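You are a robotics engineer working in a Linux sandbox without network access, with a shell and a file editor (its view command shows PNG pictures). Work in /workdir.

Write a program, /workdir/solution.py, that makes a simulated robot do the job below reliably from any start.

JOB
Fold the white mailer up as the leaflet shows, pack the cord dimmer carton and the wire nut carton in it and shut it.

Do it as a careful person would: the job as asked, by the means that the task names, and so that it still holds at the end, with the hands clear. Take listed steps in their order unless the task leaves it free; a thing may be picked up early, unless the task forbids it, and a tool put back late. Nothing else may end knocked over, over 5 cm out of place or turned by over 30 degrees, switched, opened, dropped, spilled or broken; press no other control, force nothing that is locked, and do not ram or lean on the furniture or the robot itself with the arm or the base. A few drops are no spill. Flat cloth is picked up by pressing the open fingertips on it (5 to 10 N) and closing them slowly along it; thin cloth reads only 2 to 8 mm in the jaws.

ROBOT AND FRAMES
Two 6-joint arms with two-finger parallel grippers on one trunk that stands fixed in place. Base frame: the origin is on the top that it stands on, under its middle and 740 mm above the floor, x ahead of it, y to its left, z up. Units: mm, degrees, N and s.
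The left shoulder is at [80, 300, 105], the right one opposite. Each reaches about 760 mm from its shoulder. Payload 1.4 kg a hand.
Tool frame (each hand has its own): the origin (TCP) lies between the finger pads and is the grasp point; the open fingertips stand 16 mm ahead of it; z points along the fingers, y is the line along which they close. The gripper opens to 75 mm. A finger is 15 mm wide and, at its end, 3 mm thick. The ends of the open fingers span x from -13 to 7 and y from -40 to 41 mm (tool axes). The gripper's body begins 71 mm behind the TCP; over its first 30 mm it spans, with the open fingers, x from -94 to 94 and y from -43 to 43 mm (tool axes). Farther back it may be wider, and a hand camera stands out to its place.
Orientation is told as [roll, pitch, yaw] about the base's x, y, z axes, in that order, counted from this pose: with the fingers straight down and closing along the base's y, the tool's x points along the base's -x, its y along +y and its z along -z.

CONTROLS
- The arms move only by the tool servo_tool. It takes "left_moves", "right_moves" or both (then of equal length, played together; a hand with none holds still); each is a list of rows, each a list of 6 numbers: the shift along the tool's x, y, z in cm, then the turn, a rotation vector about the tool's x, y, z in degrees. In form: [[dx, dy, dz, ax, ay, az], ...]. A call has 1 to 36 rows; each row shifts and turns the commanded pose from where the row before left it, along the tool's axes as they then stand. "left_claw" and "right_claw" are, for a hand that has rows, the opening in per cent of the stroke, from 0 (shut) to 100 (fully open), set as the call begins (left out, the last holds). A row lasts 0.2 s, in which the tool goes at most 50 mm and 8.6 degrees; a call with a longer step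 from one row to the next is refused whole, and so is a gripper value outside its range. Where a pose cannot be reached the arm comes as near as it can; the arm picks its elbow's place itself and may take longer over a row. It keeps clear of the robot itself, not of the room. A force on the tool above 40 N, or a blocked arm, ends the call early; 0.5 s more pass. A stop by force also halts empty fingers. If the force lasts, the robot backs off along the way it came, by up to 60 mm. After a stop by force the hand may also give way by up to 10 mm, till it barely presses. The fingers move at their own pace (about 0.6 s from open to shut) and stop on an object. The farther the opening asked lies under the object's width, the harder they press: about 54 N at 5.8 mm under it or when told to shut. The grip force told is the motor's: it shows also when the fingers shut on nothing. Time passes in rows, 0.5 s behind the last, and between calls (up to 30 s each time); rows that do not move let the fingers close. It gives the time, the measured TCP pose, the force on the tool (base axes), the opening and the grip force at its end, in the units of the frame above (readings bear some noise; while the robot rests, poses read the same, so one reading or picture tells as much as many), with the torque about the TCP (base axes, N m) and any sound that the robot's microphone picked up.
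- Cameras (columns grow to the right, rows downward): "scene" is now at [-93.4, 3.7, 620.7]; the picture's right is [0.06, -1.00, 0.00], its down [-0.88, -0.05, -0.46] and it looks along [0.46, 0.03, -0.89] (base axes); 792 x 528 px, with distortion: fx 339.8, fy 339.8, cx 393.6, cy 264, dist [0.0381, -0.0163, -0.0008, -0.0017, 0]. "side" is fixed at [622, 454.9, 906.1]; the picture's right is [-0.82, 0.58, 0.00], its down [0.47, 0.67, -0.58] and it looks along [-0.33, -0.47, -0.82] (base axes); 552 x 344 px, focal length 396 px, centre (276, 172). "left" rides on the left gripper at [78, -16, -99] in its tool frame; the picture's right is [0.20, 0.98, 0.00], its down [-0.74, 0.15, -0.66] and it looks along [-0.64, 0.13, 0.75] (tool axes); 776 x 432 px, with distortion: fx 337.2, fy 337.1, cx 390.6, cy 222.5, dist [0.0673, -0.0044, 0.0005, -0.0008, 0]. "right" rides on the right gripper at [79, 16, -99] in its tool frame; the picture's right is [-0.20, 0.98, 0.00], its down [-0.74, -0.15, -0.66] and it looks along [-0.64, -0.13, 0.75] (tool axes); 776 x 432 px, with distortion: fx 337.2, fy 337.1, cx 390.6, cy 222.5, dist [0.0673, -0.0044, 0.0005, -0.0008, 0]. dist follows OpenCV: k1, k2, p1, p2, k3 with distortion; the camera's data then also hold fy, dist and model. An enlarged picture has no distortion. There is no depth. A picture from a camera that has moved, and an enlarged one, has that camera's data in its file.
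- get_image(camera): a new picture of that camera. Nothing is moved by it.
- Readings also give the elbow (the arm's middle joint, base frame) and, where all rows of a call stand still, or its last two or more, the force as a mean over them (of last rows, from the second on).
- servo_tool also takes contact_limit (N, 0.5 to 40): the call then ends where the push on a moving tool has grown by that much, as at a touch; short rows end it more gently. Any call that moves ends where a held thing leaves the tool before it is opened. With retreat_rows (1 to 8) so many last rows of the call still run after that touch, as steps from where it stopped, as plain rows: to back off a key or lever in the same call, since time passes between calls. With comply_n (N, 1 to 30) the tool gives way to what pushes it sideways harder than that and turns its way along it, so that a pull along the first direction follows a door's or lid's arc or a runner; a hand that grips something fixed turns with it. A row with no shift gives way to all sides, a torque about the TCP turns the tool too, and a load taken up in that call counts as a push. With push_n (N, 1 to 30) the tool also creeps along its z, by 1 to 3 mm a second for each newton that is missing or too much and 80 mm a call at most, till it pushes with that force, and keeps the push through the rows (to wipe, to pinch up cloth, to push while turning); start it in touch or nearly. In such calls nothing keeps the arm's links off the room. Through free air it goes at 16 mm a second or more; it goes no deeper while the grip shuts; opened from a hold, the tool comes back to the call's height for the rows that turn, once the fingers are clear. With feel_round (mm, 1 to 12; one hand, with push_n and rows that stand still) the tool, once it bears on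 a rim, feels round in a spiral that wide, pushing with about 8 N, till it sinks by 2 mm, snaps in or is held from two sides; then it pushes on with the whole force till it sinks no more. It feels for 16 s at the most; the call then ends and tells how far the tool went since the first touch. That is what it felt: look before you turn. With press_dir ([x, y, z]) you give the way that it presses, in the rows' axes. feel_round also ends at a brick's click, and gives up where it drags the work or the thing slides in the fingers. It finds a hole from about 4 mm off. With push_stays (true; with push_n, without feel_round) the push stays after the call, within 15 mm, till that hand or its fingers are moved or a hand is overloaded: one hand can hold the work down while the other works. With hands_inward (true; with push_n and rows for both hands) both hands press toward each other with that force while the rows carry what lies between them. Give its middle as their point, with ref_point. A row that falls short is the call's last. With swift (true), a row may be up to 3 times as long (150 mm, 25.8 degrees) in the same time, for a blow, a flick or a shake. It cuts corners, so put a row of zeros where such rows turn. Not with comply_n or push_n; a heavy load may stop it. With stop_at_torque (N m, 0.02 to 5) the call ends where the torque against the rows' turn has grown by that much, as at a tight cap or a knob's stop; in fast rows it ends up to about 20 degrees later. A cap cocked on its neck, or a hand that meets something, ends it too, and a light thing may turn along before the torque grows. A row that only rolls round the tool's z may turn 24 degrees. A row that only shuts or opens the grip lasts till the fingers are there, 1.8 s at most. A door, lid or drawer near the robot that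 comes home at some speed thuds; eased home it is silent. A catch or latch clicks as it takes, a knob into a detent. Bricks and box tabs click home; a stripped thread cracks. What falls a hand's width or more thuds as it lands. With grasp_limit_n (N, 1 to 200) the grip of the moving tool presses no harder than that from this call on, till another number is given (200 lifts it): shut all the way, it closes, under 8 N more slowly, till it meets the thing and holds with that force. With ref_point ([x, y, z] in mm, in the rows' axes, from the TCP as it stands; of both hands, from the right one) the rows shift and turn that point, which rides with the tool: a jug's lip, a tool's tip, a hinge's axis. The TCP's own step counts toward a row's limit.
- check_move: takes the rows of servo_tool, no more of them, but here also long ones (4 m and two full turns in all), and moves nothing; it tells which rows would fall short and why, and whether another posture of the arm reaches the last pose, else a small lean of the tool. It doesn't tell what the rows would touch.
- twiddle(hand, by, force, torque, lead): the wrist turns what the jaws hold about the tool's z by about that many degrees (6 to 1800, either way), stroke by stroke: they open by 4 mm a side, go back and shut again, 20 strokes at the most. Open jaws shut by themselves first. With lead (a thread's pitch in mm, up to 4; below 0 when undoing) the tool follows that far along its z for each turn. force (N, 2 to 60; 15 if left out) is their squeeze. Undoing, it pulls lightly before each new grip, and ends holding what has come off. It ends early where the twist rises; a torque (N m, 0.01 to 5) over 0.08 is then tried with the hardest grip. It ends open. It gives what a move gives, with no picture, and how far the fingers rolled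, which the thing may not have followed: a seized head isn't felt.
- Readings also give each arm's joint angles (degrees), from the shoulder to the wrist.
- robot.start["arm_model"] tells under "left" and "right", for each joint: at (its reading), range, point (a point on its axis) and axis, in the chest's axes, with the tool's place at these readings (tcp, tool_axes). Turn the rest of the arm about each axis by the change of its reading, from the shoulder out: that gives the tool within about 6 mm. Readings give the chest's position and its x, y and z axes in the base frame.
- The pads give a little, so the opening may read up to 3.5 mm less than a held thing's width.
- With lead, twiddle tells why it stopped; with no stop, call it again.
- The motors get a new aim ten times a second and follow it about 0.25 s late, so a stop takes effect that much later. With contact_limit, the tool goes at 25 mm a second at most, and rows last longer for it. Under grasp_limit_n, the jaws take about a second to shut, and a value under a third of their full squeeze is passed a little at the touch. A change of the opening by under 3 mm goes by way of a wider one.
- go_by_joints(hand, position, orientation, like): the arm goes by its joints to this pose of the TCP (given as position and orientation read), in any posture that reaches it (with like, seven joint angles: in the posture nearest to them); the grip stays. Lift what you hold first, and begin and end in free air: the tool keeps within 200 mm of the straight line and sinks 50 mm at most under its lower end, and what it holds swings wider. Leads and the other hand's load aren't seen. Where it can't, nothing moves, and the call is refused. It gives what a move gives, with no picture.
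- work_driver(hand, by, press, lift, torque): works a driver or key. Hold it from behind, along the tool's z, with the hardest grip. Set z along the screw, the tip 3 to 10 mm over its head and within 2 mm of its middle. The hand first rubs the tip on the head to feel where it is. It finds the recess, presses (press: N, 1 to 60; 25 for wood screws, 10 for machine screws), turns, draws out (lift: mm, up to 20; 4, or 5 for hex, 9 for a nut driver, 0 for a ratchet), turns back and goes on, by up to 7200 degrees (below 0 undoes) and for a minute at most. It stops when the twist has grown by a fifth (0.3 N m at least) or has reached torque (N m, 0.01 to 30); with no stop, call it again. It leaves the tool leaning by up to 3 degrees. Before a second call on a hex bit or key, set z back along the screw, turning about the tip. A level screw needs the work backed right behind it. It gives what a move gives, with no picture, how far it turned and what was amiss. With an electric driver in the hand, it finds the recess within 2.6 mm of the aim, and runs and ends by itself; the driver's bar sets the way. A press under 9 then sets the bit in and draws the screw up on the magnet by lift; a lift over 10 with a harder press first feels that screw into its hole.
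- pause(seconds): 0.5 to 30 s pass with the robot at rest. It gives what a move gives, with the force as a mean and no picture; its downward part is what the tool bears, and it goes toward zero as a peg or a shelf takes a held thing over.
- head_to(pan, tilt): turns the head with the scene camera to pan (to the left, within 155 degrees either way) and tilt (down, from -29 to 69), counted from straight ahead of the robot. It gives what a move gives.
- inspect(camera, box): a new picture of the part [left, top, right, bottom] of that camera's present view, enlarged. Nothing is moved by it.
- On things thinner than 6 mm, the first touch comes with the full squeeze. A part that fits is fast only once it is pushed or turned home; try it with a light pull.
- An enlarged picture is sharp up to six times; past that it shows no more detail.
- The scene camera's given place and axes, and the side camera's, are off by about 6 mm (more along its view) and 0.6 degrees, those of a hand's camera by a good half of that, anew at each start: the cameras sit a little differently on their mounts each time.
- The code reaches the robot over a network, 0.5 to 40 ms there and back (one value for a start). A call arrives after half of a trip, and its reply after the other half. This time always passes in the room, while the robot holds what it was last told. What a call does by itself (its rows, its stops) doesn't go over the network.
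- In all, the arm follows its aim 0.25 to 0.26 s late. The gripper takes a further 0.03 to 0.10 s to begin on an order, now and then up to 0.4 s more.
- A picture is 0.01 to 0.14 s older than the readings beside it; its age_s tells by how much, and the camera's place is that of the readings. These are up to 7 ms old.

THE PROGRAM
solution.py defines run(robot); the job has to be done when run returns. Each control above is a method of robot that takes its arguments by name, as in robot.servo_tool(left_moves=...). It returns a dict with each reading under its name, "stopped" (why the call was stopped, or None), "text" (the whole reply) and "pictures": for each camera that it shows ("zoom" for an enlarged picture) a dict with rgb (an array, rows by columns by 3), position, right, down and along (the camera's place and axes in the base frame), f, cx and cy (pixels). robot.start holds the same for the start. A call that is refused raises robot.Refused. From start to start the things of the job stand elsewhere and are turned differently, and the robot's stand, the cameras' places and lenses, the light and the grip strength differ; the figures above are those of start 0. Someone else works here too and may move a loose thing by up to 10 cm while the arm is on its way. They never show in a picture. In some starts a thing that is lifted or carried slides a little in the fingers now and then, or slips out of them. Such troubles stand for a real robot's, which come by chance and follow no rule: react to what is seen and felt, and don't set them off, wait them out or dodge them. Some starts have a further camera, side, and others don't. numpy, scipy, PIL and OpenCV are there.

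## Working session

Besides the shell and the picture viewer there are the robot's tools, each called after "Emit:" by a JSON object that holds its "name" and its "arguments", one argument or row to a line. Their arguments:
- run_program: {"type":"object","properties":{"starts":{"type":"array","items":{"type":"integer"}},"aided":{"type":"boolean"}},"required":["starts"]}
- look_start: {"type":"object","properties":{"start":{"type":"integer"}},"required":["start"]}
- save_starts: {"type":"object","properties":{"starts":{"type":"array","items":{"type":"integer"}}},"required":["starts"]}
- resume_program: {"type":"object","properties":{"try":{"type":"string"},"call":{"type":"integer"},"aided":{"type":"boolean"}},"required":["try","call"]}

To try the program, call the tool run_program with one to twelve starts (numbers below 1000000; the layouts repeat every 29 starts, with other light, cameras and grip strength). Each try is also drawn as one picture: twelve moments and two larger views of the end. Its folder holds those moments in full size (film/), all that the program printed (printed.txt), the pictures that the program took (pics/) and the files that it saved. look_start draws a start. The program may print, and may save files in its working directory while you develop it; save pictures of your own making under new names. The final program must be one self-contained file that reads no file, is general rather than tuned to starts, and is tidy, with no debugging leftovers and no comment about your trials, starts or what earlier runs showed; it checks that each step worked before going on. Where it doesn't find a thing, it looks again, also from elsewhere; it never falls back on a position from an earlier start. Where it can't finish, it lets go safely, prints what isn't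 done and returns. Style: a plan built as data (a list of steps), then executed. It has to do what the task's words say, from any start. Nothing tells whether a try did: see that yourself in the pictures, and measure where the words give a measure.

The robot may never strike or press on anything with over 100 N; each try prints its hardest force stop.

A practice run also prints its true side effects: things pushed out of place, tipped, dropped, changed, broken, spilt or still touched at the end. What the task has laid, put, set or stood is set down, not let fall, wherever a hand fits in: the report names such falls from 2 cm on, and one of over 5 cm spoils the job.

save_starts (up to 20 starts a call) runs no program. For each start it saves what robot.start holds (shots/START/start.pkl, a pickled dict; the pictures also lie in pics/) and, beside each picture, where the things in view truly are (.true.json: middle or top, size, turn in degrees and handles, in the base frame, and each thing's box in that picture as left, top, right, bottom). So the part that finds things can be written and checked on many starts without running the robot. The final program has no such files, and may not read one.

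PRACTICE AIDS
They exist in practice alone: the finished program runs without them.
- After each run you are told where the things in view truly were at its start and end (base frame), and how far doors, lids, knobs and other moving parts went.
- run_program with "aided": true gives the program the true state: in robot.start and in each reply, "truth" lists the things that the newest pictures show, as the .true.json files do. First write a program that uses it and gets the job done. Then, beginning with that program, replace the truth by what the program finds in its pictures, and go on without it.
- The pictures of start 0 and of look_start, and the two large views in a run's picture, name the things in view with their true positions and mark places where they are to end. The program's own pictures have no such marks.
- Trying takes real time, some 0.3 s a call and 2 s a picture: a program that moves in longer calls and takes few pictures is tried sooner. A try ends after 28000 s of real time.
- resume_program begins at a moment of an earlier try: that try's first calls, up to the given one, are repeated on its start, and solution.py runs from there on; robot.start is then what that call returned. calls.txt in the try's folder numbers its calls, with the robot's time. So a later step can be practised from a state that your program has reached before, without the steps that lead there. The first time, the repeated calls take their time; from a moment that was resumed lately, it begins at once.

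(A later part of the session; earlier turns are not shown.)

```bash
cd /workdir && for f in d g1 g2 g3 g4 g5 g6 dry; do echo "#### $f"; cat dev/$f.py; done
```

```text
#### d

import pickle, json
np.set_printoptions(precision=1, suppress=True, linewidth=170)
def thing(g, n):
    for t in g.reply.get('truth') or []:
        if t['name'] == n: return t
def tmailer(g):
    t = thing(g, 'white mailer'); return flat(t['centre'][0], t['centre'][1], t['yaw'] - 90)
def angs(g):
    t = thing(g, 'white mailer')
    return 'M %s ' % (t and (t['centre'], t['yaw'], t['tilt']),) + ' '.join('%s=%.1f' % (''.join(w[:2] for w in t['name'].split()[2:]), t['now']) for t in g.reply.get('truth') or [] if 'now' in t and abs(t['now']) > 2.9)
def rep(g, h, M, tag='', at=(1, 0, 16)):
    T = inv(M) @ g.now(h); C = inv(M) @ g.goal(h)
    print(tag, 't%.1f' % g.reply['t'], h[0], apply(T, at), 'lag', apply(T, at) - apply(C, at), untwist(pose(R=T[:3, :3] @ C[:3, :3].T))[3:], 'F', M[:3, :3].T @ g.reply[h + '_ft_force'], 'w', g.width(h), g.reply[h + '_grasp_force'], g.reply['stopped'] or '', angs(g))
def rig1(robot):
    g = Rig(robot); c = pickle.load(open('/workdir/state/cal1.pkl', 'rb'))
    for h in SIDE: g.arm[h].errors = c[h]
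    restore(g)
    return g
def zoomat(g, P, size=120, cam='scene'):
    c = g.lastcam = getattr(g, 'lastcam', None) or g.robot.get_image(camera=cam)['pictures'][cam]
    d = np.asarray(P, float) - c['position']; u = c['cx'] + c['f'] * (d @ c['right']) / (d @ c['along']); v = c['cy'] + c['f'] * (d @ c['down']) / (d @ c['along'])
    H, W = c['rgb'].shape[:2]; u = np.clip(u, size / 2, W - size / 2); v = np.clip(v, size / 3, H - size / 3)
    g.robot.inspect(camera=cam, box=[int(u - size / 2), int(v - size / 3), int(u + size / 2), int(v + size / 3)])
_play = Rig.play
def _p(self, *a, **k):
    try: r = _play(self, *a, **k)
    except Trouble:
        print('  TEXT', [l for l in self.reply['text'].split('\n') if 'reach' in l]); raise
    t = [l for l in self.reply['text'].split('\n') if not l.startswith(('t:', 'left_', 'right_', 'chest', 'head', 'truth')) and 'joints allow' not in l]
    t = ' | '.join(t)[:420]
    if t and t != getattr(self, 'lasttext', None): print('  TEXT', t)
    self.lasttext = t
    return r
Rig.play = _p

import glob, os, time
def key(r): return (round(r['t'], 1),) + tuple(np.round(r['left_position'], 0)) + tuple(np.round(r['right_position'], 0))
def restore(g):
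    if g.reply['t'] == 0: return
    for f in sorted(glob.glob('/workdir/runs/*/aims.pkl'), reverse=True):
        try: d = pickle.load(open(f, 'rb'))
        except Exception: continue
        for k, v in d.items():
            if abs(k[0] - g.reply['t']) < 3 and np.allclose(k[1:], key(g.reply)[1:], atol=1.1):
                best = min(d, key=lambda k: abs(k[0] - g.reply['t']) + np.abs(np.subtract(k[1:], key(g.reply)[1:])).sum())
                g.aim = d[best]; print('restored', f, best[0]); return
    print('NOT restored')
_aims = {}; _log = []
_play2 = Rig.play
def _p2(self, *a, **k):
    r = _play2(self, *a, **k); _log.append((dict(self.aim), {n: v for n, v in self.reply.items() if n not in ('pictures', 'text', 'truth')})); pickle.dump(_log, open('log.pkl', 'wb')); _aims[key(self.reply)] = dict(self.aim); pickle.dump(_aims, open('aims.pkl', 'wb')); return r
Rig.play = _p2
_wait = Rig.wait
def _w(self, s):
    _wait(self, s); _aims[key(self.reply)] = dict(self.aim); pickle.dump(_aims, open('aims.pkl', 'wb'))
Rig.wait = _w
def snap(g, P=(280, 0, 60), size=330):
    zoomat(g, P, size)
    try: g.robot.get_image(camera='side')
    except Exception: pass
def tlook(g):
    g.reply = dict(g.reply, truth=g.robot.get_image(camera='scene')['truth']); print('LOOK t%.1f' % g.reply['t'], angs(g)); return tmailer(g)

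def checked(robot):
    st = robot.servo_tool
    def f(**k):
        r = robot.check_move(**{n: v for n, v in k.items() if n.endswith('_moves')})
        if 'short' in r['text'] and not r['text'].startswith('All'): print('  CHECK', r['text'][:400].replace('\n', ' | '))
        return st(**k)
    robot.servo_tool = f
#### g1

HOME = {h: tool([340, 340 * s, 110], -X) for h, s in SIDE.items()}
def drag(g, M, goal, depth=3):
    P = {h: tool([0, 118 * s, 3], -X, (0, 0)) for h, s in SIDE.items()}
    g.travel({h: raised(M @ P[h], 60) for h in SIDE}, {h: 30 for h in SIDE})
    g.go_both({h: raised(M @ P[h], -depth) for h in SIDE})
    path = line(M, goal, 12, 3)
    g.steer({h: [raised(K @ P[h], -depth) for K in path] for h in SIDE}, (1, 1, 0))
    for h in SIDE: rep(g, h, goal, 'dragged')
    g.go_both({h: raised(goal @ P[h], -depth) for h in SIDE})
    g.go_both({h: raised(goal @ P[h], 60) for h in SIDE})
def roll(g, M, top=13, lim=13, d=14):
    h = 'left'
    P = lambda a, w, d, x=44: M @ tool([x, 40, 3 - d], Y, (-a, 0), (1, -w / 2, 16))
    g.travel({h: P(-2.5, 75, -50)}, {h: 75}); g.go(h, P(-2.5, 75, -8), P(-2.5, 75, 0), P(-2.5, 75, d))
    g.grip(h, 45, lim, 1); w = g.width(h); rep(g, h, M, 'closed', (1, -w / 2, 16))
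    x = apply(inv(M) @ g.now(h), (1, -w / 2, 16))[0]
    g.go(h, P(top, w, d, x), deg=3); rep(g, h, M, 'roll', (1, -g.width(h) / 2, 16))
    g.wait(5)
    g.go(h, P(top * .5, g.width(h), 12, x), deg=4)
    g.go(h, P(top * .5, 75, 10, x), width=75, grasp_limit_n=200)
    g.go(h, P(top * .4, 75, -2, x), P(0, 75, -50, x))
def front(g, M):
    h, o = 'left', 'right'
    B = M @ placed([-175, -110, 3], leaning(240, 8, 150))
    G = pointing([51.5 + 35, 66, 1.5], toward(30), toward(120))
    W = lambda a: M @ folded({'front': a})['front'] @ G
    R = (inv(M) @ W(40))[:3, :3]
    low = (7, -18, 16) if R[2, 1] > 0 else (7, 18, 16)
    E = lambda x, z: M @ placed([x, 70, z], R, low)
    g.travel({o: raised(B, 50), h: E(126, 40)}, {o: 10, h: 30})
    g.go_both({o: raised(B, -8), h: E(124, -0.5)}); rep(g, o, M, 'B'); rep(g, h, M, 'A', low)
    g.go(h, E(106, -0.5), mm=5); rep(g, h, M, 'under', low)
    g.go(h, W(40), mm=6); rep(g, h, M, 'in'); snap(g)
    g.grip(h, 0); rep(g, h, M, 'pinch')
    g.play({h: [raised(W(a), -6) for a in np.linspace(45, 142, 16)]}); rep(g, h, M, 'fold'); snap(g)
    g.wait(9); rep(g, h, M, 'held')
    g.play({h: [raised(W(a), -2) for a in np.linspace(136, 84, 9)]}); rep(g, h, M, 'back')
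    g.go(o, raised(B, 60))
G = pointing([51.5 + 35, 66, 1.5], toward(30), toward(120))
def level(T): return flat(T[0, 3], T[1, 3], yaw_of(T))
def swing(g, M):
    h, o = 'left', 'right'
    grip = folded({'front': 84})['front'] @ G
    goal = flat(322, -5, -4)
    B = placed([-94, -68, 3], leaning(221, 40, 292))
    g.play({h: [K @ grip for K in line(M, goal, 10, 3)]})
    M = level(g.now(h) @ inv(grip)); print('est', M[:2, 3], yaw_of(M)); rep(g, h, M, 'shifted')
    g.travel({o: raised(M @ B, 60)}, {o: 0}); g.go(o, M @ B); g.go(o, M @ turn(apply(B, (1, 0, -209)), toward(311), -4.5) @ raised(B, -4)); rep(g, o, M, 'B')
    def S(phi, strut=14):
        K = M @ turn([-51.5, 0, 1.5], -Y, phi) @ pose((-strut, 0, 0))
        return K @ folded({'front': 84 - .45 * phi})['front'] @ G
    g.go(h, S(0), mm=6); rep(g, h, M, 'strut')
    for k in range(0, 100, 26):
        g.play({h: [S(p) for p in np.linspace(k + 5, k + 26, 5)]}); rep(g, h, M, 'swing')
    snap(g); g.wait(9); rep(g, h, M, 'held'); rep(g, o, M, 'B')
    g.play({h: [S(p, 10) for p in np.linspace(98, 62, 8)]})
    g.go(o, M @ B, raised(M @ B, 8), backed(raised(M @ B, 8), 60), pose((0, -150, 0)) @ backed(raised(M @ B, 8), 60))
    g.play({h: [S(p, 0) for p in np.linspace(55, 0, 12)]}); rep(g, h, M, 'down')
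    g.go(h, M @ grip, width=30); g.go(h, backed(M @ grip, 70))
def run(robot):
    g = rig1(robot); M = flat(275, -3, 27)
    g.go('right', raised(g.goal('right'), 70))
    swing(g, M); M = tlook(g); snap(g)
#### g2
def wedge(g, M):
    h, o = 'left', 'right'
    B = M @ placed([-175, -110, 3], leaning(240, 8, 150))
    W = lambda a: M @ folded({'front': a})['front'] @ G
    R = (inv(M) @ W(40))[:3, :3]
    low = (7, -18, 16) if R[2, 1] > 0 else (7, 18, 16)
    E = lambda x, z: M @ placed([x, 70, z], R, low)
    g.travel({o: raised(B, 50), h: E(126, 40)}, {o: 10, h: 30})
    g.go_both({o: raised(B, -8), h: E(124, -0.5)})
    g.go(h, E(106, -0.5), mm=5)
    g.go(h, W(40), mm=6)
    g.grip(h, 0); rep(g, h, M, 'pinch')
    g.play({h: [raised(W(a), -4) for a in np.linspace(45, 80, 6)]}); rep(g, h, M, 'fold')
    g.go(o, raised(B, 60))
def swing(g, M):
    h, o = 'left', 'right'
    A = g.arm[h]; CREASE = np.array([51.5, 0, 1.5])
    grip = inv(M @ folded({'front': 80})['front']) @ g.now(h)
    def W(M, c, wall): return M @ pose(c - CREASE) @ folded({'front': wall})['front'] @ grip
    def arc(phi): return np.array([-51.5 + 103 * np.cos(np.radians(phi)), 0, 1.5 + 103 * np.sin(np.radians(phi))])
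    def wall(phi): return np.interp(phi, [0, 50, 85, 120, 141], [80, 72, 76, 98, 114])
    def crease(M): return apply(inv(M) @ g.now(h) @ inv(grip), CREASE)
    at = apply(inv(grip), CREASE + [0, 60, 0])
    goal = flat(322, -5, -4)
    B = placed([-94, -64, 3], leaning(221, 40, 292))
    g.play({h: [W(K, CREASE, 80) for K in line(M, goal, 12, 4)]})
    M = level(g.now(h) @ inv(W(np.eye(4), CREASE, 80)))
    g.travel({o: raised(M @ B, 60)}, {o: 0}); g.go(o, M @ B); g.go(o, g.arm[o].loaded(M @ B, -18 * Z))
    def L(phi, strut, push, slide=0):
        return A.loaded(W(M, arc(phi) + slide * X, wall(phi)), M[:3, :3] @ rot(-Y, phi) @ [-strut, 0, push], at)
    g.play({h: [L(p, 4 + p / 60, 1 + p / 50, -6) for p in np.linspace(6, 117, 19)]}); print(crease(M), angs(g))
    g.go(o, M @ B, backed(M @ B, 55), pose((0, -45, 125)) @ backed(M @ B, 55), placed((270, -300, 150), leaning(180, 30, 240)))
    g.play({h: [L(p, 5, 4, -4) for p in np.linspace(122, 141, 4)]}); print(crease(M), angs(g))
    rep(g, h, M, 'shut'); g.wait(9)
    g.play({h: [L(p, 5, 1, 4) for p in np.linspace(135, 100, 6)]}); print(crease(M), angs(g))
    g.play({h: [L(p, 5, -1.5, 8) for p in np.linspace(95, 55, 8)]}); print(crease(M), angs(g))
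    end, M = M, flat(305, -10, 0); Ms = [end @ twist(untwist(inv(end) @ M) * u) for u in np.linspace(0, 1, 10)[1:]]
    g.play({h: [W(K, arc(p), wall(p)) for K, p in zip(Ms, np.linspace(48, 0, 9))]}); rep(g, h, M, 'down')
    g.play({h: [raised(W(M, CREASE, a), -4) for a in np.linspace(85, 120, 6)]}); rep(g, h, M, 'front')
    g.wait(9); snap(g)
    g.go(h, W(M, CREASE, 75)); g.grip(h, 60); tlook(g)
def run(robot):
    g = rig1(robot); checked(robot); M = flat(275, -3, 27)
    wedge(g, M); swing(g, flat(273, -2, 27))
#### g3
OTHER = {'left': 'right', 'right': 'left'}
PARK = {h: placed((270, 300 * s, 150), leaning(180, 30, 180 - 60 * s)) for h, s in SIDE.items()}
def mirror(T):
    F = np.diag([1., -1, 1, 1]); return F @ T @ F
def sided(hand, T): return T if hand == 'left' else mirror(T)
def spin(g, M):
    h = 'left'; F = folded({'front': 72})['front']
    g.go(h, M @ F @ G); g.grip(h, 0)
    grip = inv(M) @ g.now(h)
    g.play({h: [flat(300, 0, a) @ grip for a in np.linspace(7, 116, 16)]})
    M = level(g.now(h) @ inv(grip)); print('est', M[:2, 3], yaw_of(M), angs(g))
    G2 = pointing([51.5 + 35, -25, 1.5], toward(0), toward(-90))
    g.grip(h, 40, rows=2); g.go(h, backed(g.goal(h), 70))
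    g.travel({h: backed(M @ F @ G2, 70)}); g.go(h, M @ F @ G2); g.grip(h, 0)
    grip = inv(M) @ g.now(h)
    g.play({h: [K @ grip for K in line(M, flat(285, 0, 180), 12, 6)]})
    M = level(g.now(h) @ inv(grip)); print('est', M[:2, 3], yaw_of(M), angs(g))
    g.grip(h, 40, rows=2); g.go(h, backed(g.goal(h), 70))
    return M
def press(g, o, N):
    B = N @ sided(o, placed((0, 180, 3), leaning(90, 20, 90)))
    g.travel({o: backed(B, 70)}, {o: 66}); g.go(o, B); g.go(o, g.arm[o].loaded(B, -22 * Z)); return B
def ear_name(h, wall): return '%s %s ear' % (OTHER[h], wall)
def backpose(h, M, lean, a, off=0):
    name = ear_name(h, 'back'); F = M @ folded({'back': lean, name: a})[name]; u = np.clip((a - 15) / 130, 0, 1)
    R = (M @ flat(0, 0, 180) @ sided(h, pose(R=leaning(*[np.interp(a, [10, 65, 145], v) for v in ((93, 120, 172), (56, 54, 36), (182, 215, 90))]))))[:3, :3]
    return pose(-M[:3, 0] * off) @ poking(apply(F, (-51.5 - 12 - 8 * u, -SIDE[h] * (123 - u), 0)), F[:3, 2], R)
def frontpose(h, M, lean, a, turned=0):
    name = ear_name(h, 'front'); G = sided(h, pointing([51.5 + 34, -85 - 33, 1.5], toward(-8), toward(82)))
    return M @ folded({'front': lean, name: a})[name] @ turn(apply(G, TIP), -SIDE[h] * X, turned) @ G
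def back_ear(g, h, M, lean=69, top=133):
    P = lambda a, off=0: backpose(h, M, lean, a, off)
    g.travel({h: backed(P(0, 24), 60)}, {h: 0}); g.go(h, P(0, 24))
    g.go(h, *[P(a) for a in np.linspace(0, top, 16)], mm=9, deg=8.4); rep(g, h, M, 'back')
    g.wait(2)
    g.go(h, *[P(a) for a in np.linspace(top - 8, 110, 4)], deg=8.4); g.go(h, raised(P(110), 75))
def front_ear(g, h, M, lean=78, top=140):
    P = lambda a, t=0: frontpose(h, M, lean, a, t)
    g.travel({h: backed(P(0, 22), 60)}, {h: 34}); g.go(h, P(0, 22))
    g.play({h: [P(a, 22 - a) for a in np.linspace(0, 22, 5)]}, {h: 0})
    g.play({h: [P(a) for a in np.linspace(29, top, 17)]}); rep(g, h, M, 'front')
    g.wait(2)
    g.go(h, *[P(a) for a in np.linspace(top - 7, 80, 9)], frontpose(h, M, 88, 80), frontpose(h, M, 84, 78)); g.grip(h, 30, rows=2); g.go(h, backed(g.goal(h), 60))
def wallpose(h, M, a, off=0):
    F = M @ folded({'front': a})['front']; R = (M @ flat(0, 0, 180) @ sided(h, pose(R=leaning(150, np.interp(a, [70, 120], [34, 16]), 95))))[:3, :3]
    return poking(apply(F, (51.5 + 52, -SIDE[h] * 35, -off)), F[:3, 2], R), F[:3, 2]
def set_front(g, h, M, lean=70):
    P = lambda a, off=0: wallpose(h, M, a, off)[0]
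    g.travel({h: raised(P(lean, 18), 50)}, {h: 0}); g.go(h, P(lean, 18), P(lean), *[P(a) for a in np.linspace(lean + 10, 140, 8)]); rep(g, h, M, 'wall')
    for F in (8, 14, 20):
        T, n = wallpose(h, M, 142 + F / 4); g.go(h, g.arm[h].loaded(T, F * unit(n - 0.5 * Z))); rep(g, h, M, F)
    g.wait(9); rep(g, h, M, 'held')
    g.go(h, *[P(a) for a in np.linspace(135, 75, 7)], P(75, 10), raised(P(75, 10), 50)); tlook(g)
def run(robot):
    g = rig1(robot); checked(robot); M = tlook(g); N = M @ flat(0, 0, 180)
    for h in SIDE:
        o = OTHER[h]; g.travel({h: PARK[h]}); B = press(g, o, N)
        if h == 'left': set_front(g, h, M)
        back_ear(g, h, M); front_ear(g, h, M)
        g.go(o, B, backed(B, 70))
    g.travel(PARK); tlook(g)
#### g4
def worker(u, z, lo, lr, x, w):
    return placed((x, u, z), rot(X, -lo) @ leaning(180, lr, 180), (1, -w / 2, 16))
def holder(lean):
    F = flat(0, 0, 180) @ folded({'front': lean})['front']
    return F @ pointing([51.5 + 38, -24, 1.5], toward(-44), toward(-134))
EDGE = (-13.3, 0, 5.6)
def stay(z): return placed((0, 93, z), leaning(90, 44, 270), EDGE)
RAISE = [(194, 25, 55, 5, -12), (183, 50, 55, 10, -12), (167, 75, 52, 15, -12), (150, 93, 48, 20, -12), (131, 106, 42, 25, -12), (110, 113, 36, 28, -12), (88, 116, 30, 30, -12), (68, 112, 24, 32, -12)]
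AGAIN = [(160, 98, 32, 30, -8), (125, 104, 30, 30, -8), (95, 108, 28, 32, -8), (72, 107, 24, 34, -8)]
OVER = [(54, 102, 20, 35, -8), (46, 86, 17, 37, -4), (46, 68, 15, 38, 0)]
DOWN = [(44, 54, 10, 40, 4), (42, 40, 5, 41, 8), (41, 22, 0, 41, 9)]
def crease_side(g, h, M, lean):
    o = OTHER[h]; N = M @ flat(0, 0, 180); W = lambda k, w=0: N @ sided(h, worker(*k, w)); H = lambda a: N @ sided(o, holder(a))
    g.travel({o: backed(H(lean), 65), h: W((250, 60, 55, 0, -12))}, {o: 30, h: 0}); g.go_both({o: H(lean), h: W((240, 6, 55, 0, -12))}); g.grip(o, 0)
    tilt = N @ turn((0, -88 * SIDE[h], 0), X * SIDE[h], 5) @ inv(N)
    g.go(o, raised(tilt @ H(max(lean, 76)), 5))
    g.go(h, W((197, 5, 55, 0, -12)), mm=10)
    g.go(o, H(max(lean, 84)), g.arm[o].loaded(H(max(lean, 84)), -20 * Z), mm=10)
    g.go(h, *[W(k) for k in RAISE + OVER], mm=12); rep(g, h, M, 'over')
    g.go(h, *[W(k) for k in OVER[::-1] + AGAIN[::-1]], mm=20)
    g.go(o, H(lean)); g.grip(o, 30, rows=2); g.go(o, backed(H(lean), 60))
def latch(g, h, M):
    o = OTHER[h]; N = M @ flat(0, 0, 180); W = lambda k, w=50: N @ sided(h, worker(*k, w)); S = lambda z: N @ sided(o, stay(z))
    g.travel({o: S(110), h: W(AGAIN[0])}, {o: 68, h: 50}); g.go(o, S(66)); g.go(o, g.arm[o].loaded(S(63.4), -12 * Z, EDGE), mm=5); rep(g, o, M, 'touch', EDGE)
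    for w, z in ((54, 61), (42, 58), (30, 55), (18, 52)):
        g.go(o, g.arm[o].loaded(S(z), -15 * Z, EDGE), width=w); rep(g, o, M, w, EDGE)
    snap(g)
    g.go(h, *[W(k) for k in AGAIN + OVER], mm=12); rep(g, h, M, 'over'); snap(g)
    g.go(h, *[W(k) for k in DOWN], mm=12); rep(g, h, M, 'down')
    g.go(h, W((59, 20, 0, 41, 9), 32), width=32, mm=8); rep(g, h, M, 'light')
    g.go(h, W((80, 20, 0, 41, 9), 10), width=0); g.wait(1); rep(g, h, M, 'squeeze'); snap(g); print(g.reply['text'][:200])
    g.grip(h, 30); g.go(h, backed(g.goal(h), 70)); g.go(o, S(52), S(110))
def run(robot):
    g = rig1(robot); checked(robot); crease_side(g, 'left', flat(285, -3, 180.7), 70); M = tlook(g); latch(g, 'left', M); tlook(g)
#### g5
def lidgrip(lean):
    return flat(0, 0, 180) @ folded({'back': lean})['back'] @ pointing([-114.5 - 42, -66, 1.5], toward(250), toward(340))
def back_ear(g, h, M, lean=69, top=135):
    P = lambda a, off=0: backpose(h, M, lean, a, off)
    g.travel({h: backed(P(0, 24), 60)}, {h: 0}); g.go(h, P(0, 24))
    g.go(h, *[P(a) for a in np.linspace(0, top, 16)], mm=9, deg=8.4); rep(g, h, M, 'back')
    g.wait(9)
    g.go(h, *[P(a) for a in np.linspace(top - 8, 110, 4)], deg=8.4); g.go(h, raised(P(110), 75))
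def front_ear(g, h, M, lean=85, top=149, rest=-20):
    P = lambda a, t=0: frontpose(h, M, lean, a, t)
    g.travel({h: backed(P(rest, 18 - rest), 60)}, {h: 48}); g.go(h, P(rest, 18 - rest))
    g.play({h: [P(a, 18 - a) for a in np.linspace(rest, 18, 7)]}, {h: 0})
    g.play({h: [P(a) for a in np.linspace(25, top, 17)]}); rep(g, h, M, 'front')
    g.wait(8)
    g.go(h, *[P(a) for a in np.linspace(top - 7, 115, 5)]); g.grip(h, 26, rows=2); g.go(h, backed(g.goal(h), 60)); tlook(g)
def set_front(g, h, M, lean=70):
    P = lambda a, off=0: wallpose(h, M, a, off)[0]
    g.travel({h: raised(P(lean, 18), 50)}, {h: 0}); g.go(h, P(lean, 18), P(lean), *[P(a) for a in np.linspace(lean + 10, 140, 8)])
    for F, a in ((12, 146), (20, 150)):
        T, n = wallpose(h, M, a); g.go(h, g.arm[h].loaded(T, F * unit(n - 0.5 * Z)))
    g.wait(11); rep(g, h, M, 'held')
    g.go(h, *[P(a) for a in np.linspace(142, 85, 7)], P(85, 12), raised(P(85, 12), 50)); tlook(g)
def side(g, h, M, lean):
    o = OTHER[h]; N = M @ flat(0, 0, 180); W = lambda k, w=0: N @ sided(h, worker(*k, w)); H = lambda a: N @ sided(o, lidgrip(a))
    near = turn(apply(backed(H(lean), 68), TIP), Z, 10 * SIDE[o]) @ backed(H(lean), 68); up = max(lean, 84)
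    g.travel({o: near, h: W((250, 60, 55, 0, -12))}, {o: 50, h: 0}); g.go_both({o: H(lean), h: W((240, 6, 55, 0, -12))}); g.grip(o, 0); rep(g, o, N, 'grip')
    tilt = N @ turn((0, -88 * SIDE[h], 0), X * SIDE[h], 5) @ inv(N)
    g.go(o, H(up), raised(tilt @ H(up), 3)); rep(g, o, N, 'tilt')
    g.go(h, W((197, 5, 55, 0, -12)), mm=10)
    g.go(o, H(up), g.arm[o].loaded(H(up), -18 * Z), mm=10); rep(g, o, N, 'press')
    g.go(h, *[W(k) for k in RAISE[:2]], mm=12); rep(g, h, N, 'raising')
    g.go(h, *[W(k) for k in RAISE[2:]], mm=12); rep(g, h, N, 'raised')
    g.go(h, W(RAISE[-1], 50), width=50, mm=9)
    g.go(h, *[W(k, 50) for k in OVER], mm=12); rep(g, h, N, 'over')
    g.go(o, g.arm[o].loaded(H(91), -12 * Z - 2.5 * N[:3, 0]))
    g.go(h, *[W(k, 50) for k in DOWN], mm=12); rep(g, h, N, 'down')
    g.go(h, W((59, 20, 0, 41, 9), 32), width=32, mm=8)
    g.go(h, W((80, 21, 0, 39, 9), 10), width=0); rep(g, h, N, 'squeeze')
    g.grip(h, 0, 8, 2); g.go(h, W((80, 10, 0, 39, 9), 10), mm=3); rep(g, h, N, 'slid')
    g.go(h, W((80, 14, 0, 39, 9), 10), width=30, grasp_limit_n=200); g.go(h, backed(g.goal(h), 80))
    P = lambda z: N @ sided(h, placed((0, 84, z), leaning(180, 18, 90), (1.5, 0, 16)))
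    g.go(h, P(100), width=0); g.go(h, P(69), P(66), g.arm[h].loaded(P(66), -22 * Z)); rep(g, h, N, 'home')
    g.go(o, H(90), H(83), mm=6); rep(g, o, N, 'back'); g.grip(o, 44); g.go(o, backed(H(85), 73))
    g.go(h, P(66), P(100)); g.travel(PARK)
def run(robot):
    g = rig1(robot); M = tlook(g)
    for h in SIDE:
        o = OTHER[h]; g.travel({h: PARK[h]}); B = press(g, o, M @ flat(0, 0, 180))
        if h == 'left': set_front(g, h, M)
        back_ear(g, h, M); front_ear(g, h, M)
        g.go(o, B, backed(B, 70)); M = tmailer(g)
    g.travel(PARK); M = tlook(g)
    side(g, 'left', M, 68); M = tlook(g)
    side(g, 'right', M, 86); M = tlook(g); snap(g, (285, 0, 40), 200)
#### g6
def wingpose(a, lean=84.3):
    F = flat(0, 0, 180) @ folded({'back': lean, 'right wing': a})['right wing']
    return F @ pointing([-114.5 - 58, -77 - 28, 1.5], toward(237), toward(327))
def wingjaws(y, lean=84.3):
    F = flat(0, 0, 180) @ folded({'back': lean})['back']
    return F @ pointing([-114.5 - 58, -y, 1.5], toward(252), toward(342))
def flappose(l, f, lean=84.3, t=45, sx=1):
    F = flat(0, 0, 180) @ folded({'back': lean, 'lid': l, 'flap': f})['flap']
    return F @ pointing([-213.6 - 32, -48, 1.5], toward(180 + t), toward(180 + t + 90 * sx))
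def wallrest(z): return placed((0, 86, z), leaning(90, 35, 180), (1.5, 1.5, 16))
def tucker(l, f, tilt, lean=84.3, w=50, e=36, off=0):
    F = flat(0, 0, 180) @ folded({'back': lean, 'lid': l, 'flap': f})['flap']
    return placed(apply(F, (-213.6 - e, -15, -off)), leaning(180, tilt, 90), (1, -w / 2, 16))
def shutter(l, tilt, lean=84.3, w=50, s=60):
    F = flat(0, 0, 180) @ folded({'back': lean, 'lid': l})['lid']
    return placed(apply(F, (-114.5 - s, -15, 0)), leaning(180, tilt, 90), (1, w / 2, 16))
#### dry
# usage: python3 dev/dry.py RUN  (dry-runs solution.py kinematically from the end state of RUN)
import sys, pickle, os, numpy as np, runpy
from scipy.spatial.transform import Rotation
log = pickle.load(open('/workdir/runs/%s/log.pkl' % sys.argv[1], 'rb'))
aim, last = log[int(sys.argv[2]) if len(sys.argv) > 2 else -1]
os.makedirs('/tmp/dry', exist_ok=True); os.chdir('/tmp/dry')
S = runpy.run_path('/workdir/solution.py'); S = S['run'].__globals__
class Fake:
    class Refused(Exception): pass
    def __init__(s):
        s.T = {h: aim[h].copy() for h in aim}; s.w = {h: last[h + '_width'] for h in aim}; s.t = last['t']; s.n = 0; s.start = s.rep(); s.low = {}
    def rep(s):
        r = dict(t=s.t, stopped=None, text='', truth=[], pictures={})
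        for h, T in s.T.items():
            r[h + '_position'] = T[:3, 3]; r[h + '_orientation'] = Rotation.from_matrix(T[:3, :3] @ np.diag([-1., 1, -1])).as_euler('xyz', degrees=True)
            r[h + '_width'] = s.w[h]; r[h + '_ft_force'] = np.zeros(3); r[h + '_grasp_force'] = 57
        return r
    def servo_tool(s, **k):
        for h in s.T:
            for row in k.get(h + '_moves', []):
                assert np.linalg.norm(row[:3]) <= 5.001 and np.linalg.norm(row[3:]) <= 8.601, ('row too long', row)
                s.T[h] = s.T[h] @ S['twist'](np.array(row) * [10, 10, 10, 1, 1, 1])
            if h + '_claw' in k: s.w[h] = max(2.2, k[h + '_claw'] * .75)
        s.t += .5 + .2 * max(len(k.get(h + '_moves', [])) for h in s.T); s.n += 1
        return s.rep()
    def check_move(s, **k): return dict(text='All')
    def pause(s, seconds): s.t += seconds; return s.rep()
S['snap'] = lambda *a, **k: None; S['rep'] = lambda *a, **k: None; S['angs'] = lambda g: ''; S['restore'] = lambda g: None
S['tmailer'] = S['tlook'] = lambda g: S['flat'](*S.get('DRYM', (284, -3, 180)))
low = []
pl = S['Rig'].play
def play(self, paths, *a, **k):
    import traceback
    for h, p in paths.items():
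        m = [self.arm[h].margin(T) for T in p]; i = int(np.argmin(m))
        if m[i] < 4:
            fr = [f for f in traceback.extract_stack() if f.filename.endswith('solution.py') and f.name not in ('go', 'travel', 'go_both', 'grip')][-1]
            print('margin %.1f' % m[i], h, i, len(p), self.arm[h].joints(p[i]).round(), fr.name, fr.line[:110])
    return pl(self, paths, *a, **k)
S['Rig'].play = play
f = Fake(); S['run'](f); print('dry ok', f.n, 'calls', round(f.t - last['t']), 's')
```

```bash
cd /workdir && for f in sim s19 vis0 e7 mkcal; do echo "#### $f"; cat dev/$f.py; done; ls runs/060_start1 runs/060_start1/film state
```

```text
#### sim
for f in ('a_geom','b_rig','c_card'): exec(open('/workdir/src/%s.py'%f).read())
from scipy.spatial import ConvexHull, cKDTree
import itertools
np.set_printoptions(precision=1,suppress=True,linewidth=170)
def box(x0,x1,y0,y1,z0,z1): return np.array(list(itertools.product((x0,x1),(y0,y1),(z0,z1))),float)
def cyl(a,b,r,n=10):
    a,b=np.array(a,float),np.array(b,float); t=unit(b-a); u=unit(np.cross(t,[.3,.5,.81])); v=np.cross(t,u)
    return np.array([p+r*(np.cos(k)*u+np.sin(k)*v) for p in (a,b) for k in np.arange(n)*2*np.pi/n])
FING=[[(7,16,2),(-4,16,2),(7,-12,7),(-29,-12,7)],[(7,-12,7),(-29,-12,7),(7,-42,17),(-56,-42,17)],[(7,-42,17),(-56,-42,17),(7,-60,26),(-96,-58,26)]]
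def parts(h,w):
    P={}
    for s,n in ((1,'f+'),(-1,'f-')):
        for k,F in enumerate(FING): P[n+str(k)]=np.array([(x,s*(w/2+y),z) for x,z,t in F for y in (0,t)],float)
    P['body']=box(-96,7,-43,43,-90,-62); P['wrist']=cyl((-44,0,-90),(-44,0,-195),31)
    cy=-16*SIDE[h]; P['stalk']=cyl((0,0,-105),(80,cy,-108),7,6); P['cam']=cyl((74,cy+1,-95),(94,cy-3,-118),17,8)
    return P
def sample(V,d):
    H=ConvexHull(V); out=[]
    for s in H.simplices:
        a,b,c=V[s]; n=int(max(np.linalg.norm(b-a),np.linalg.norm(c-a),np.linalg.norm(c-b))/d)+1
        out+=[a+(b-a)*i/n+(c-a)*j/n for i in range(n+1) for j in range(n+1-i)]
    out=np.array(out); _,i=np.unique(np.round(out/(d*.8)),axis=0,return_index=True)
    return np.vstack([V,out[i]])
_c={}
def cloud(h,w):
    k=(h,round(w))
    if k not in _c:
        P=parts(h,w); S={n:sample(V,3.5 if n[-1]=='0' else 7) for n,V in P.items()}
        _c[k]=(np.vstack(list(S.values())),np.array([n for n,v in S.items() for _ in v]))
    return _c[k]
def armpts(h,T):
    F=links(h,joints_for(h,T)); o=[f[:3,3] for f in F]
    return np.vstack([np.linspace(o[1],o[2],10),np.linspace(o[2],o[3],10),np.linspace(o[3],o[4],4),apply(F[3],np.linspace((0,0,74),(-75,0,80),5)),apply(F[3],np.linspace((-40,0,20),(-60,0,-20),2))])
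PL={}
for n,(_,_,_,o) in PANELS.items():
    o=np.array(o,float); E=ConvexHull(o).equations; PL[n]=E
def pdist(n,F,P):
    q=apply(inv(F),P); d=(q[:,:2]@PL[n][:,:2].T+PL[n][:,2]).max(1); z=abs(q[:,2]-1.5)-1.5
    return np.where((d>0)&(z>0),np.hypot(d,z),np.maximum(d,z))
def clear(h,T,w,M,ang,skip=(),tips=(),other=None):
    """smallest clearances: dict name->(mm,part). tips: panels that the finger ends may touch"""
    P,N=cloud(h,w); tipm=(P[:,2]>-13); P=apply(T,P); out={}; A=armpts(h,T)
    for n,F in folded(ang).items():
        if n in skip: continue
        d=pdist(n,M@F,P)
        if n in tips: d=d+tipm*50
        i=d.argmin(); out[n]=(d[i],N[i]); da=pdist(n,M@F,A).min()-36
        if da<d[i]: out[n]=(da,'arm')
    z=P[:,2]+tipm*50; i=z.argmin(); out['table']=(z[i],N[i])
    Q=np.vstack([P,A]); r=np.r_[np.zeros(len(P)),np.full(len(A),36)]
    out['mast']=((np.hypot(Q[:,0]+np.maximum(Q[:,2]-60,0)*.15,Q[:,1])-np.where(Q[:,2]<90,50,22)-r).min()-15,'')
    out['joints']=(Arm(h).margin(T),'')
    if other is not None:
        oh='left' if h=='right' else 'right'; P2=apply(other[0],cloud(oh,other[1])[0][::2]); A2=armpts(oh,other[0])
        t=cKDTree(P2); out['hand']=(min(t.query(P[::3])[0].min(),t.query(A)[0].min()-36,cKDTree(P).query(A2)[0].min()-36,cKDTree(A).query(A2)[0].min()-80)-10,'')
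    return out
def worst(c,n=3): return ' '.join('%s:%.0f%s'%(k,v[0],'/'+v[1] if v[1] else '') for k,v in sorted(c.items(),key=lambda kv:kv[1][0])[:n])
def shapes(M,ang,hands):
    S=[]
    for n,F in folded(ang).items():
        o=np.array(PANELS[n][3],float); S.append((apply(M@F,np.vstack([np.c_[o,np.full(len(o),z)] for z in (0,3)])),(235,235,235)))
    for h,(T,w) in hands.items():
        col=(220,130,90) if h=='left' else (90,120,230)
        S+=[(apply(T,V),col) for V in parts(h,w).values()]
        o=[f[:3,3] for f in links(h,joints_for(h,T))]; S+=[(cyl(o[k],o[k+1],28),col) for k in (1,2,3)]; S.append((cyl(*apply(links(h,joints_for(h,T))[3],[(0,0,74),(-95,0,74)]),30),col))
    S.append((cyl((0,0,0),(0,0,60),50),(90,90,90))); S.append((cyl((0,0,60),(-40,0,330),18),(90,90,90)))
    return S
def render(S,az,el,c,sc=1.0,size=(420,340)):
    W,H=size; d=-np.array([np.cos(np.radians(el))*np.cos(np.radians(az)),np.cos(np.radians(el))*np.sin(np.radians(az)),np.sin(np.radians(el))]); r=unit(np.cross(d,Z)); u=np.cross(d,r); R=np.array([r,u,d])
    img=np.full((H,W,3),(120,160,190),'u1'); zb=np.full((H,W),1e9); yy,xx=np.mgrid[:H,:W]
    for V,col in S:
        q=(V-c)@R.T*sc+[W/2,H/2,0]; Hh=ConvexHull(q)
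        for s,e in zip(Hh.simplices,Hh.equations):
            if e[2]>-1e-3: continue
            m=np.zeros((H,W),'u1'); cv2.fillConvexPoly(m,(q[s,:2]*16).astype('i4'),1,shift=4); m=m>0
            z=np.clip(-(e[0]*xx[m]+e[1]*yy[m]+e[3])/e[2],q[s,2].min(),q[s,2].max()); ok=z<zb[m]; i=(yy[m][ok],xx[m][ok]); zb[i]=z[ok]; img[i]=np.array(col)*(0.45+0.55*abs(e[:3]@unit([.4,.6,.7])))
    g=cv2.morphologyEx(np.minimum(zb,2000).astype('f4'),cv2.MORPH_GRADIENT,np.ones((2,2))); img[g>8]=0
    return img
def sheet(scenes,views=((0,5),(90,5),(180,89)),c=(290,0,80),sc=0.8,size=(420,340)):
    cv2.imwrite('/workdir/pics/t.png',np.vstack([np.hstack([render(shapes(*s),a,e,np.array(c),sc,size) for a,e in views]) for s in scenes]))
def frame(point, back, side, at=(1,0,16)):
    z=-unit(back); x=unit(np.asarray(side,float)-z*(z@side)); R=np.column_stack([x,np.cross(z,x),z]); return pose(np.asarray(point,float)-R@at,R)
def scan(h,seq,M,**k):
    """seq: (T,w,ang[,M[,other]])"""
    out={}
    for i,s in enumerate(seq):
        kk=dict(k)
        if len(s)>4: kk['other']=s[4]
        c=clear(h,s[0],s[1],s[3] if len(s)>3 and s[3] is not None else M,s[2],**kk)
        for n,v in c.items():
            if n not in out or v[0]<out[n][0]: out[n]=(v[0],v[1]+'@%d'%i)
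    return out
def marg(h,Ts): return min(Arm(h).margin(T) for T in Ts)
def S(a): return np.sin(np.radians(a))
def C(a): return np.cos(np.radians(a))
def search(f,lo,hi,n=150,seed=0,x0=None):
    """f(x)->dict of clearances; maximise a soft minimum"""
    rng=np.random.default_rng(seed); lo,hi=np.array(lo,float),np.array(hi,float)
    def sc(x):
        c=f(x); v=np.array([a[0] for a in c.values()]); return -4*np.log(np.exp(-np.clip(v,-100,40)/4).sum()),c
    best=(-1e9,None,None)
    for k in range(n):
        if k==0 and x0 is not None: x=np.array(x0,float)
        elif k<n/3 and (x0 is None or k%2): x=rng.uniform(lo,hi)
        else: x=np.clip(best[1]+rng.normal(size=len(lo))*(hi-lo)*rng.choice([.04,.1,.2])*(rng.random(len(lo))<.6),lo,hi)
        s,c=sc(x)
        if s>best[0]: best=(s,x,c)
    print(best[1],worst(best[2],5)); return best[1]
def D(a): return np.array([C(a),S(a),0])
def merge(**k): return {p+'.'+n:v for p,c in k.items() for n,v in c.items()}
TIP=np.array([(x,y,16) for x in (-4,7) for y in (-2,2)],float)
def axes(az,tilt,spin):
    """tool leaning `tilt` toward azimuth az; x would point to azimuth spin if it stood upright"""
    return rot(D(az+90),tilt)@np.column_stack([D(spin),D(spin-90),-Z])
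def poke(point,normal,R):
    P=TIP@R.T; mid=P.mean(0); return pose(np.asarray(point,float)-mid+normal*((mid-P)@normal).max(),R)
#### s19
exec(open('/workdir/dev/sim.py').read()); TIP=(1,0,16); exec(open('/workdir/dev/g3.py').read()); exec(open('/workdir/dev/g6.py').read())
BOX={'front':85.5,'back':84.3,**{a+b:90 for a in ('left ','right ') for b in ('front ear','back ear','outer','top','inner')}}
M=flat(275,0,180); N=M@flat(0,0,180); h='left'
for a,b in ((0,0),(45,45),(100,45),(108,45),(108,55),(112,45)):
    T=N@wingpose(a); print('wing',a,b,worst(clear(h,T,3,M,dict(BOX,**{'right wing':a,'left wing':b}),skip=('right wing',),other=(N@mirror(wingpose(b)),3))),joints_for(h,T).round(),joints_for(h,backed(T,45)).round())
for y in (125,52):
    T=N@wingjaws(y); print('jaws',y,worst(clear(h,T,75,M,dict(BOX,**{'right wing':60 if y>60 else 122,'left wing':60}),other=(N@mirror(wingjaws(y)),75))),joints_for(h,T).round())
B2=dict(BOX,**{'right wing':95,'left wing':95}); HO=N@mirror(wallrest(66))
print('rest',worst(clear('right',HO,0,M,dict(B2,lid=50,flap=90),skip=('left top','left outer','left inner','left front ear','left back ear'))),joints_for('right',HO).round(), (HO[:3,1]).round(2))
for t in (35,50,65):
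  for sx in (1,-1):
    print(t,sx,[worst(clear(h,N@flappose(l,f,t=t,sx=sx),3,M,dict(B2,lid=l,flap=f),skip=('flap',),other=(HO,0)),2) for l,f in ((0,0),(0,45),(0,90),(45,50))],marg(h,[backed(N@flappose(0,0,t=t,sx=sx),45)]).round())
for l,f,t in ((20,44,25),(25,60,22),(35,80,20),(45,95,17),(55,104,17),(64,108,17),(71,104,17)):
    T=N@tucker(l,f,t); print(l,f,apply(tucker(l,f,t),(1,-25,16)),apply(tucker(l,f,t),(1,25,16)),worst(clear(h,T,50,M,dict(B2,lid=l,flap=f),other=(HO,0)),4),joints_for(h,T).round())
for l,t in ((71,17),(76,5),(85,-3),(96,-5)):
    T=N@shutter(l,t); print(l,apply(shutter(l,t),(1,-25,16)),apply(shutter(l,t),(1,25,16)),worst(clear(h,T,50,M,dict(B2,lid=l,flap=92),other=(HO,0)),4),joints_for(h,T).round())
#### vis0
from scipy.optimize import least_squares
from scipy.ndimage import map_coordinates
HALF = [(114.6, 11), (114.6, 86.5), None, (112.8, 87), (111.3, 108.3), (97.0, 132.7), (58, 132.7), None, (53.4, 135), (53.4, 152.8), None, (49.4, 153), (46.3, 219.65), (11, 219.65), None,
        (-11, 219.65), (-46.3, 219.65), (-49.4, 153), None, (-53.4, 152.8), (-53.4, 135), None, (-58, 132.7), (-97.0, 132.7), (-111.3, 108.3), (-112.8, 87), None,
        (-160, 131.1), (-189.2, 131.1), (-208, 78.5), None, (-216, 72.7), (-252, 72.7), None, (-271.9, 53), (-271.9, 0), None,
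        (10.7, 79.4), (-10.7, 79.4), None, (-10.7, 84), (10.7, 84)]
def outline(step=4.0):
    P, N, I = [], [], []
    for i, (a, c) in enumerate(zip(HALF, HALF[1:])):
        if a is None or c is None: continue
        a, c = np.array(a, float), np.array(c, float); L = np.linalg.norm(c - a); t = (c - a) / L
        for u in np.linspace(2.5, L - 2.5, max(2, int(L / step))):
            for s in (1, -1):
                p = a + t * u; n = np.array([t[1], -t[0]]) * (-1 if abs(a[0]) == 10.7 else 1)
                P.append([p[0], s * p[1], 3]); N.append([n[0], s * n[1], 0]); I.append((i, u / L))
    return np.array(P), np.array(N), np.array(I)
def cam_pose(c): return pose(c['position'], Rot.from_matrix(np.column_stack([c['right'], c['down'], c['along']])).as_matrix())
def project(c, C, P):
    d = (P - C[:3, 3]) @ C[:3, :3]; z = np.maximum(d[:, 2], 5); x, y = d[:, 0] / z, d[:, 1] / z
    if 'dist' in c:
        k1, k2, p1, p2, k3 = c['dist']; r2 = np.minimum(x * x + y * y, 3.5); g = 1 + k1 * r2 + k2 * r2 ** 2 + k3 * r2 ** 3
        x, y = x * g + 2 * p1 * x * y + p2 * (r2 + 2 * x * x), y * g + p1 * (r2 + 2 * y * y) + 2 * p2 * x * y
    return np.column_stack([c['f'] * x + c['cx'], c.get('fy', c['f']) * y + c['cy']])
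def twist(x): return pose(x[:3], Rot.from_rotvec(np.radians(x[3:6])).as_matrix())
def apply(T, P): return P @ T[:3, :3].T + T[:3, 3]
def find_edges(img, uv, n, reach):
    s = np.arange(-reach - 3, reach + 3.01, 0.5)
    pts = uv[:, None] + n[:, None] * s[None, :, None]
    prof = map_coordinates(img, [pts[..., 1], pts[..., 0]], order=1, mode='constant', cval=np.nan)
    g = np.nan_to_num(prof[:, :-4] - prof[:, 4:], nan=0); sc = s[2:-2]
    k = np.argmax((g * np.exp(-0.5 * (sc / (1.2 * reach)) ** 2))[:, 1:-1], 1) + 1; i = np.arange(len(k))
    a, b_, c = g[i, k - 1], g[i, k], g[i, k + 1]
    off = sc[k] + 0.5 * np.clip(0.5 * (a - c) / np.minimum(a - 2 * b_ + c, -1e-6), -1, 1)
    return uv + n * off[:, None], b_
def fit_blank(c, C, pivot, reaches=(30, 18, 10, 5, 3, 2), mask=None):
    """camera pose in the blank's frame"""
    P, N, I = outline()
    img = cv2.GaussianBlur(c['rgb'][..., 2].astype('f4'), (0, 0), 0.8); img /= np.percentile(img, 97)
    H, W = img.shape; G = pose(pivot, np.eye(3)); x = np.zeros(6)
    at = lambda x: G @ twist(x) @ np.linalg.inv(G) @ C
    for reach in reaches:
        uv = project(c, at(x), P); t = project(c, at(x), P + np.cross([0, 0, 1], N)) - uv; o = project(c, at(x), P + N) - uv
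        n = np.column_stack([t[:, 1], -t[:, 0]]); n /= np.linalg.norm(n, axis=1)[:, None] + 1e-9; n *= np.sign((n * o).sum(1))[:, None]
        ok = (uv > 4).all(1) & (uv < [W - 4, H - 4]).all(1) & (apply(np.linalg.inv(at(x)), P)[:, 2] > 20)
        e, g = find_edges(img, uv, n, reach); ok &= g > 0.08
        if mask is not None:
            ij = np.clip(e.round().astype(int), 0, [W - 1, H - 1]); ok &= ~mask[ij[:, 1], ij[:, 0]]
        f = lambda x: np.r_[((project(c, at(x), P[ok]) - e[ok]) * n[ok]).sum(1), x * [.1, .1, .1, .1, .1, .1] * reach / 5]
        r = least_squares(f, x, loss='cauchy', f_scale=reach / 4); x = r.x
    res = r.fun[:-6]; good = abs(res) < 1.0
    J = r.jac; cov = np.linalg.inv(J.T @ J)
    return at(x), dict(n=good.sum(), rms=np.sqrt(np.mean(res[good] ** 2)), sd=np.sqrt(np.diag(cov)), P=P[ok], e=e[ok], nn=n[ok], res=res, N=N[ok], I=I[ok], idx=np.where(ok)[0])
#### e7
def hand_points(w=75):
    pts = []
    for s in (-1, 1):
        y = w / 2
        pts += [(7, s*y, 16), (-4, s*y, 16), (7, s*(y+26), -60), (-96, s*(y+26), -58), (-96, s*43, -90), (7, s*43, -90), (94, s*30, -90), (94, s*30, -120)]
    return np.array(pts, float)
def lowest(T, w=75): return (hand_points(w) @ T[2, :3] + T[2, 3]).min()
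def jpath(h, A, B):
    q0, q1 = joints_for(h, A), joints_for(h, B)
    for n in range(2, 90):
        p = [chain(h, q0 + (q1 - q0) * s)[-1] for s in np.linspace(0, 1, n)]
        if all(gap(a, c)[0] < 40 and gap(a, c)[1] < 8 for a, c in zip(p, p[1:])): return p[1:]
def run(robot):
    b = Bot(robot); M = b.mailer(); rng = np.random.default_rng(1); out = []
    park = {h: hand(np.eye(4), [300, 420 * SIDE[h], 110], [-1, -0.4 * SIDE[h], 0]) for h in SIDE}
    b.play({h: jpath(h, b.cmd[h], park[h]) for h in SIDE})
    robot.head_to(pan=0, tilt=62)
    p = robot.get_image(camera='scene'); out.append(('scene', b.r, p['pictures']['scene'], p['truth']))
    p = robot.inspect(camera='scene', box=[240, 140, 580, 400]); out.append(('scene', b.r, p['pictures']['zoom'], p['truth']))
    for h in SIDE:
        s = SIDE[h]; n = 0
        p = robot.inspect(camera=h, box=[260, 120, 540, 240]); out.append((h + 'tips', b.r, p['pictures']['zoom'], None))
        while n < 22:
            a = np.radians(rng.uniform(-100, 100))
            T = hand(M, [rng.uniform(-120, 100), s * rng.uniform(-30, 150), rng.uniform(35, 110)], [np.sin(a), s * np.cos(a), 0], (rng.uniform(-40, 25), s * rng.uniform(-10, 50)))
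            if margin(h, T) < 5: continue
            c = T @ [78, 0, -99, 1]; d = T[:3, :3] @ [-0.64, 0, 0.75]
            if d[2] > -0.4: continue
            hit = np.linalg.inv(M) @ np.r_[c[:3] - d * c[2] / d[2], 1]
            if not (-170 < hit[0] < 70 and abs(hit[1]) < 130): continue
            path = jpath(h, b.cmd[h], T)
            if min(lowest(P) for P in path) < 28 or min((hand_points() @ P[0, :3] + P[0, 3]).min() for P in path) < 90: continue
            b.play({h: path + [T]}); n += 1
            p = robot.get_image(camera=h); out.append((h, b.r, p['pictures'][h], None))
        b.go(h, up(b.cmd[h], 0))
        path = jpath(h, b.cmd[h], park[h]); b.play({h: path})
    pickle.dump(out, open('cal.pkl', 'wb'))
#### mkcal
exec(open('/workdir/src/a_geom.py').read())
import pickle
np.set_printoptions(precision=2,suppress=True,linewidth=160)
def cam_pose(c): return pose(c['position'], Rotation.from_matrix(np.column_stack([c['right'], c['down'], c['along']])).as_matrix())
M=flat(296,7.4,5.3); out={}
for run in ('015_start1','015_start30'):
  D=pickle.load(open('runs/%s/fit.pkl'%run,'rb'))
  for h in SIDE:
    data=[(read_pose(r,h),inv(read_pose(r,h))@cam_pose(c),M@C) for hh,r,c,C,i in D if hh==h and i['n']>60]
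    a=Arm(h)
    def f(x,full=False):
        a.errors=x.reshape(3,6); o=[]
        for T,mount,C in data:
            Tm=C@inv(mount@twist(a.errors[2])); o.append(untwist(inv(Tm)@a.true(T))*[1,1,1,3,3,3])
        if full: return np.array(o)
        return np.r_[np.ravel(o)*2,x/np.r_[[3]*6,[6]*3,[1]*3,[3]*3,[.3]*3]]
    r=least_squares(f,np.zeros(18),loss='cauchy'); o=f(r.x,True); print(run,h,np.median(abs(o),0),*r.x.reshape(3,6),sep='\n  ')
    if run=='015_start1': out[h]=r.x.reshape(3,6)
pickle.dump(out,open('state/cal1.pkl','wb'))
runs/060_start1:
aims.pkl
calls.txt
film
film.png
log.pkl
pics
printed.txt
solution.py

runs/060_start1/film:
00_118s.png
01_128s.png
02_146s.png
03_166s.png
04_189s.png
05_203s.png
06_234s.png
07_250s.png
08_281s.png
09_307s.png
10_333s.png
11_333s.png

state:
cal1.pkl
```

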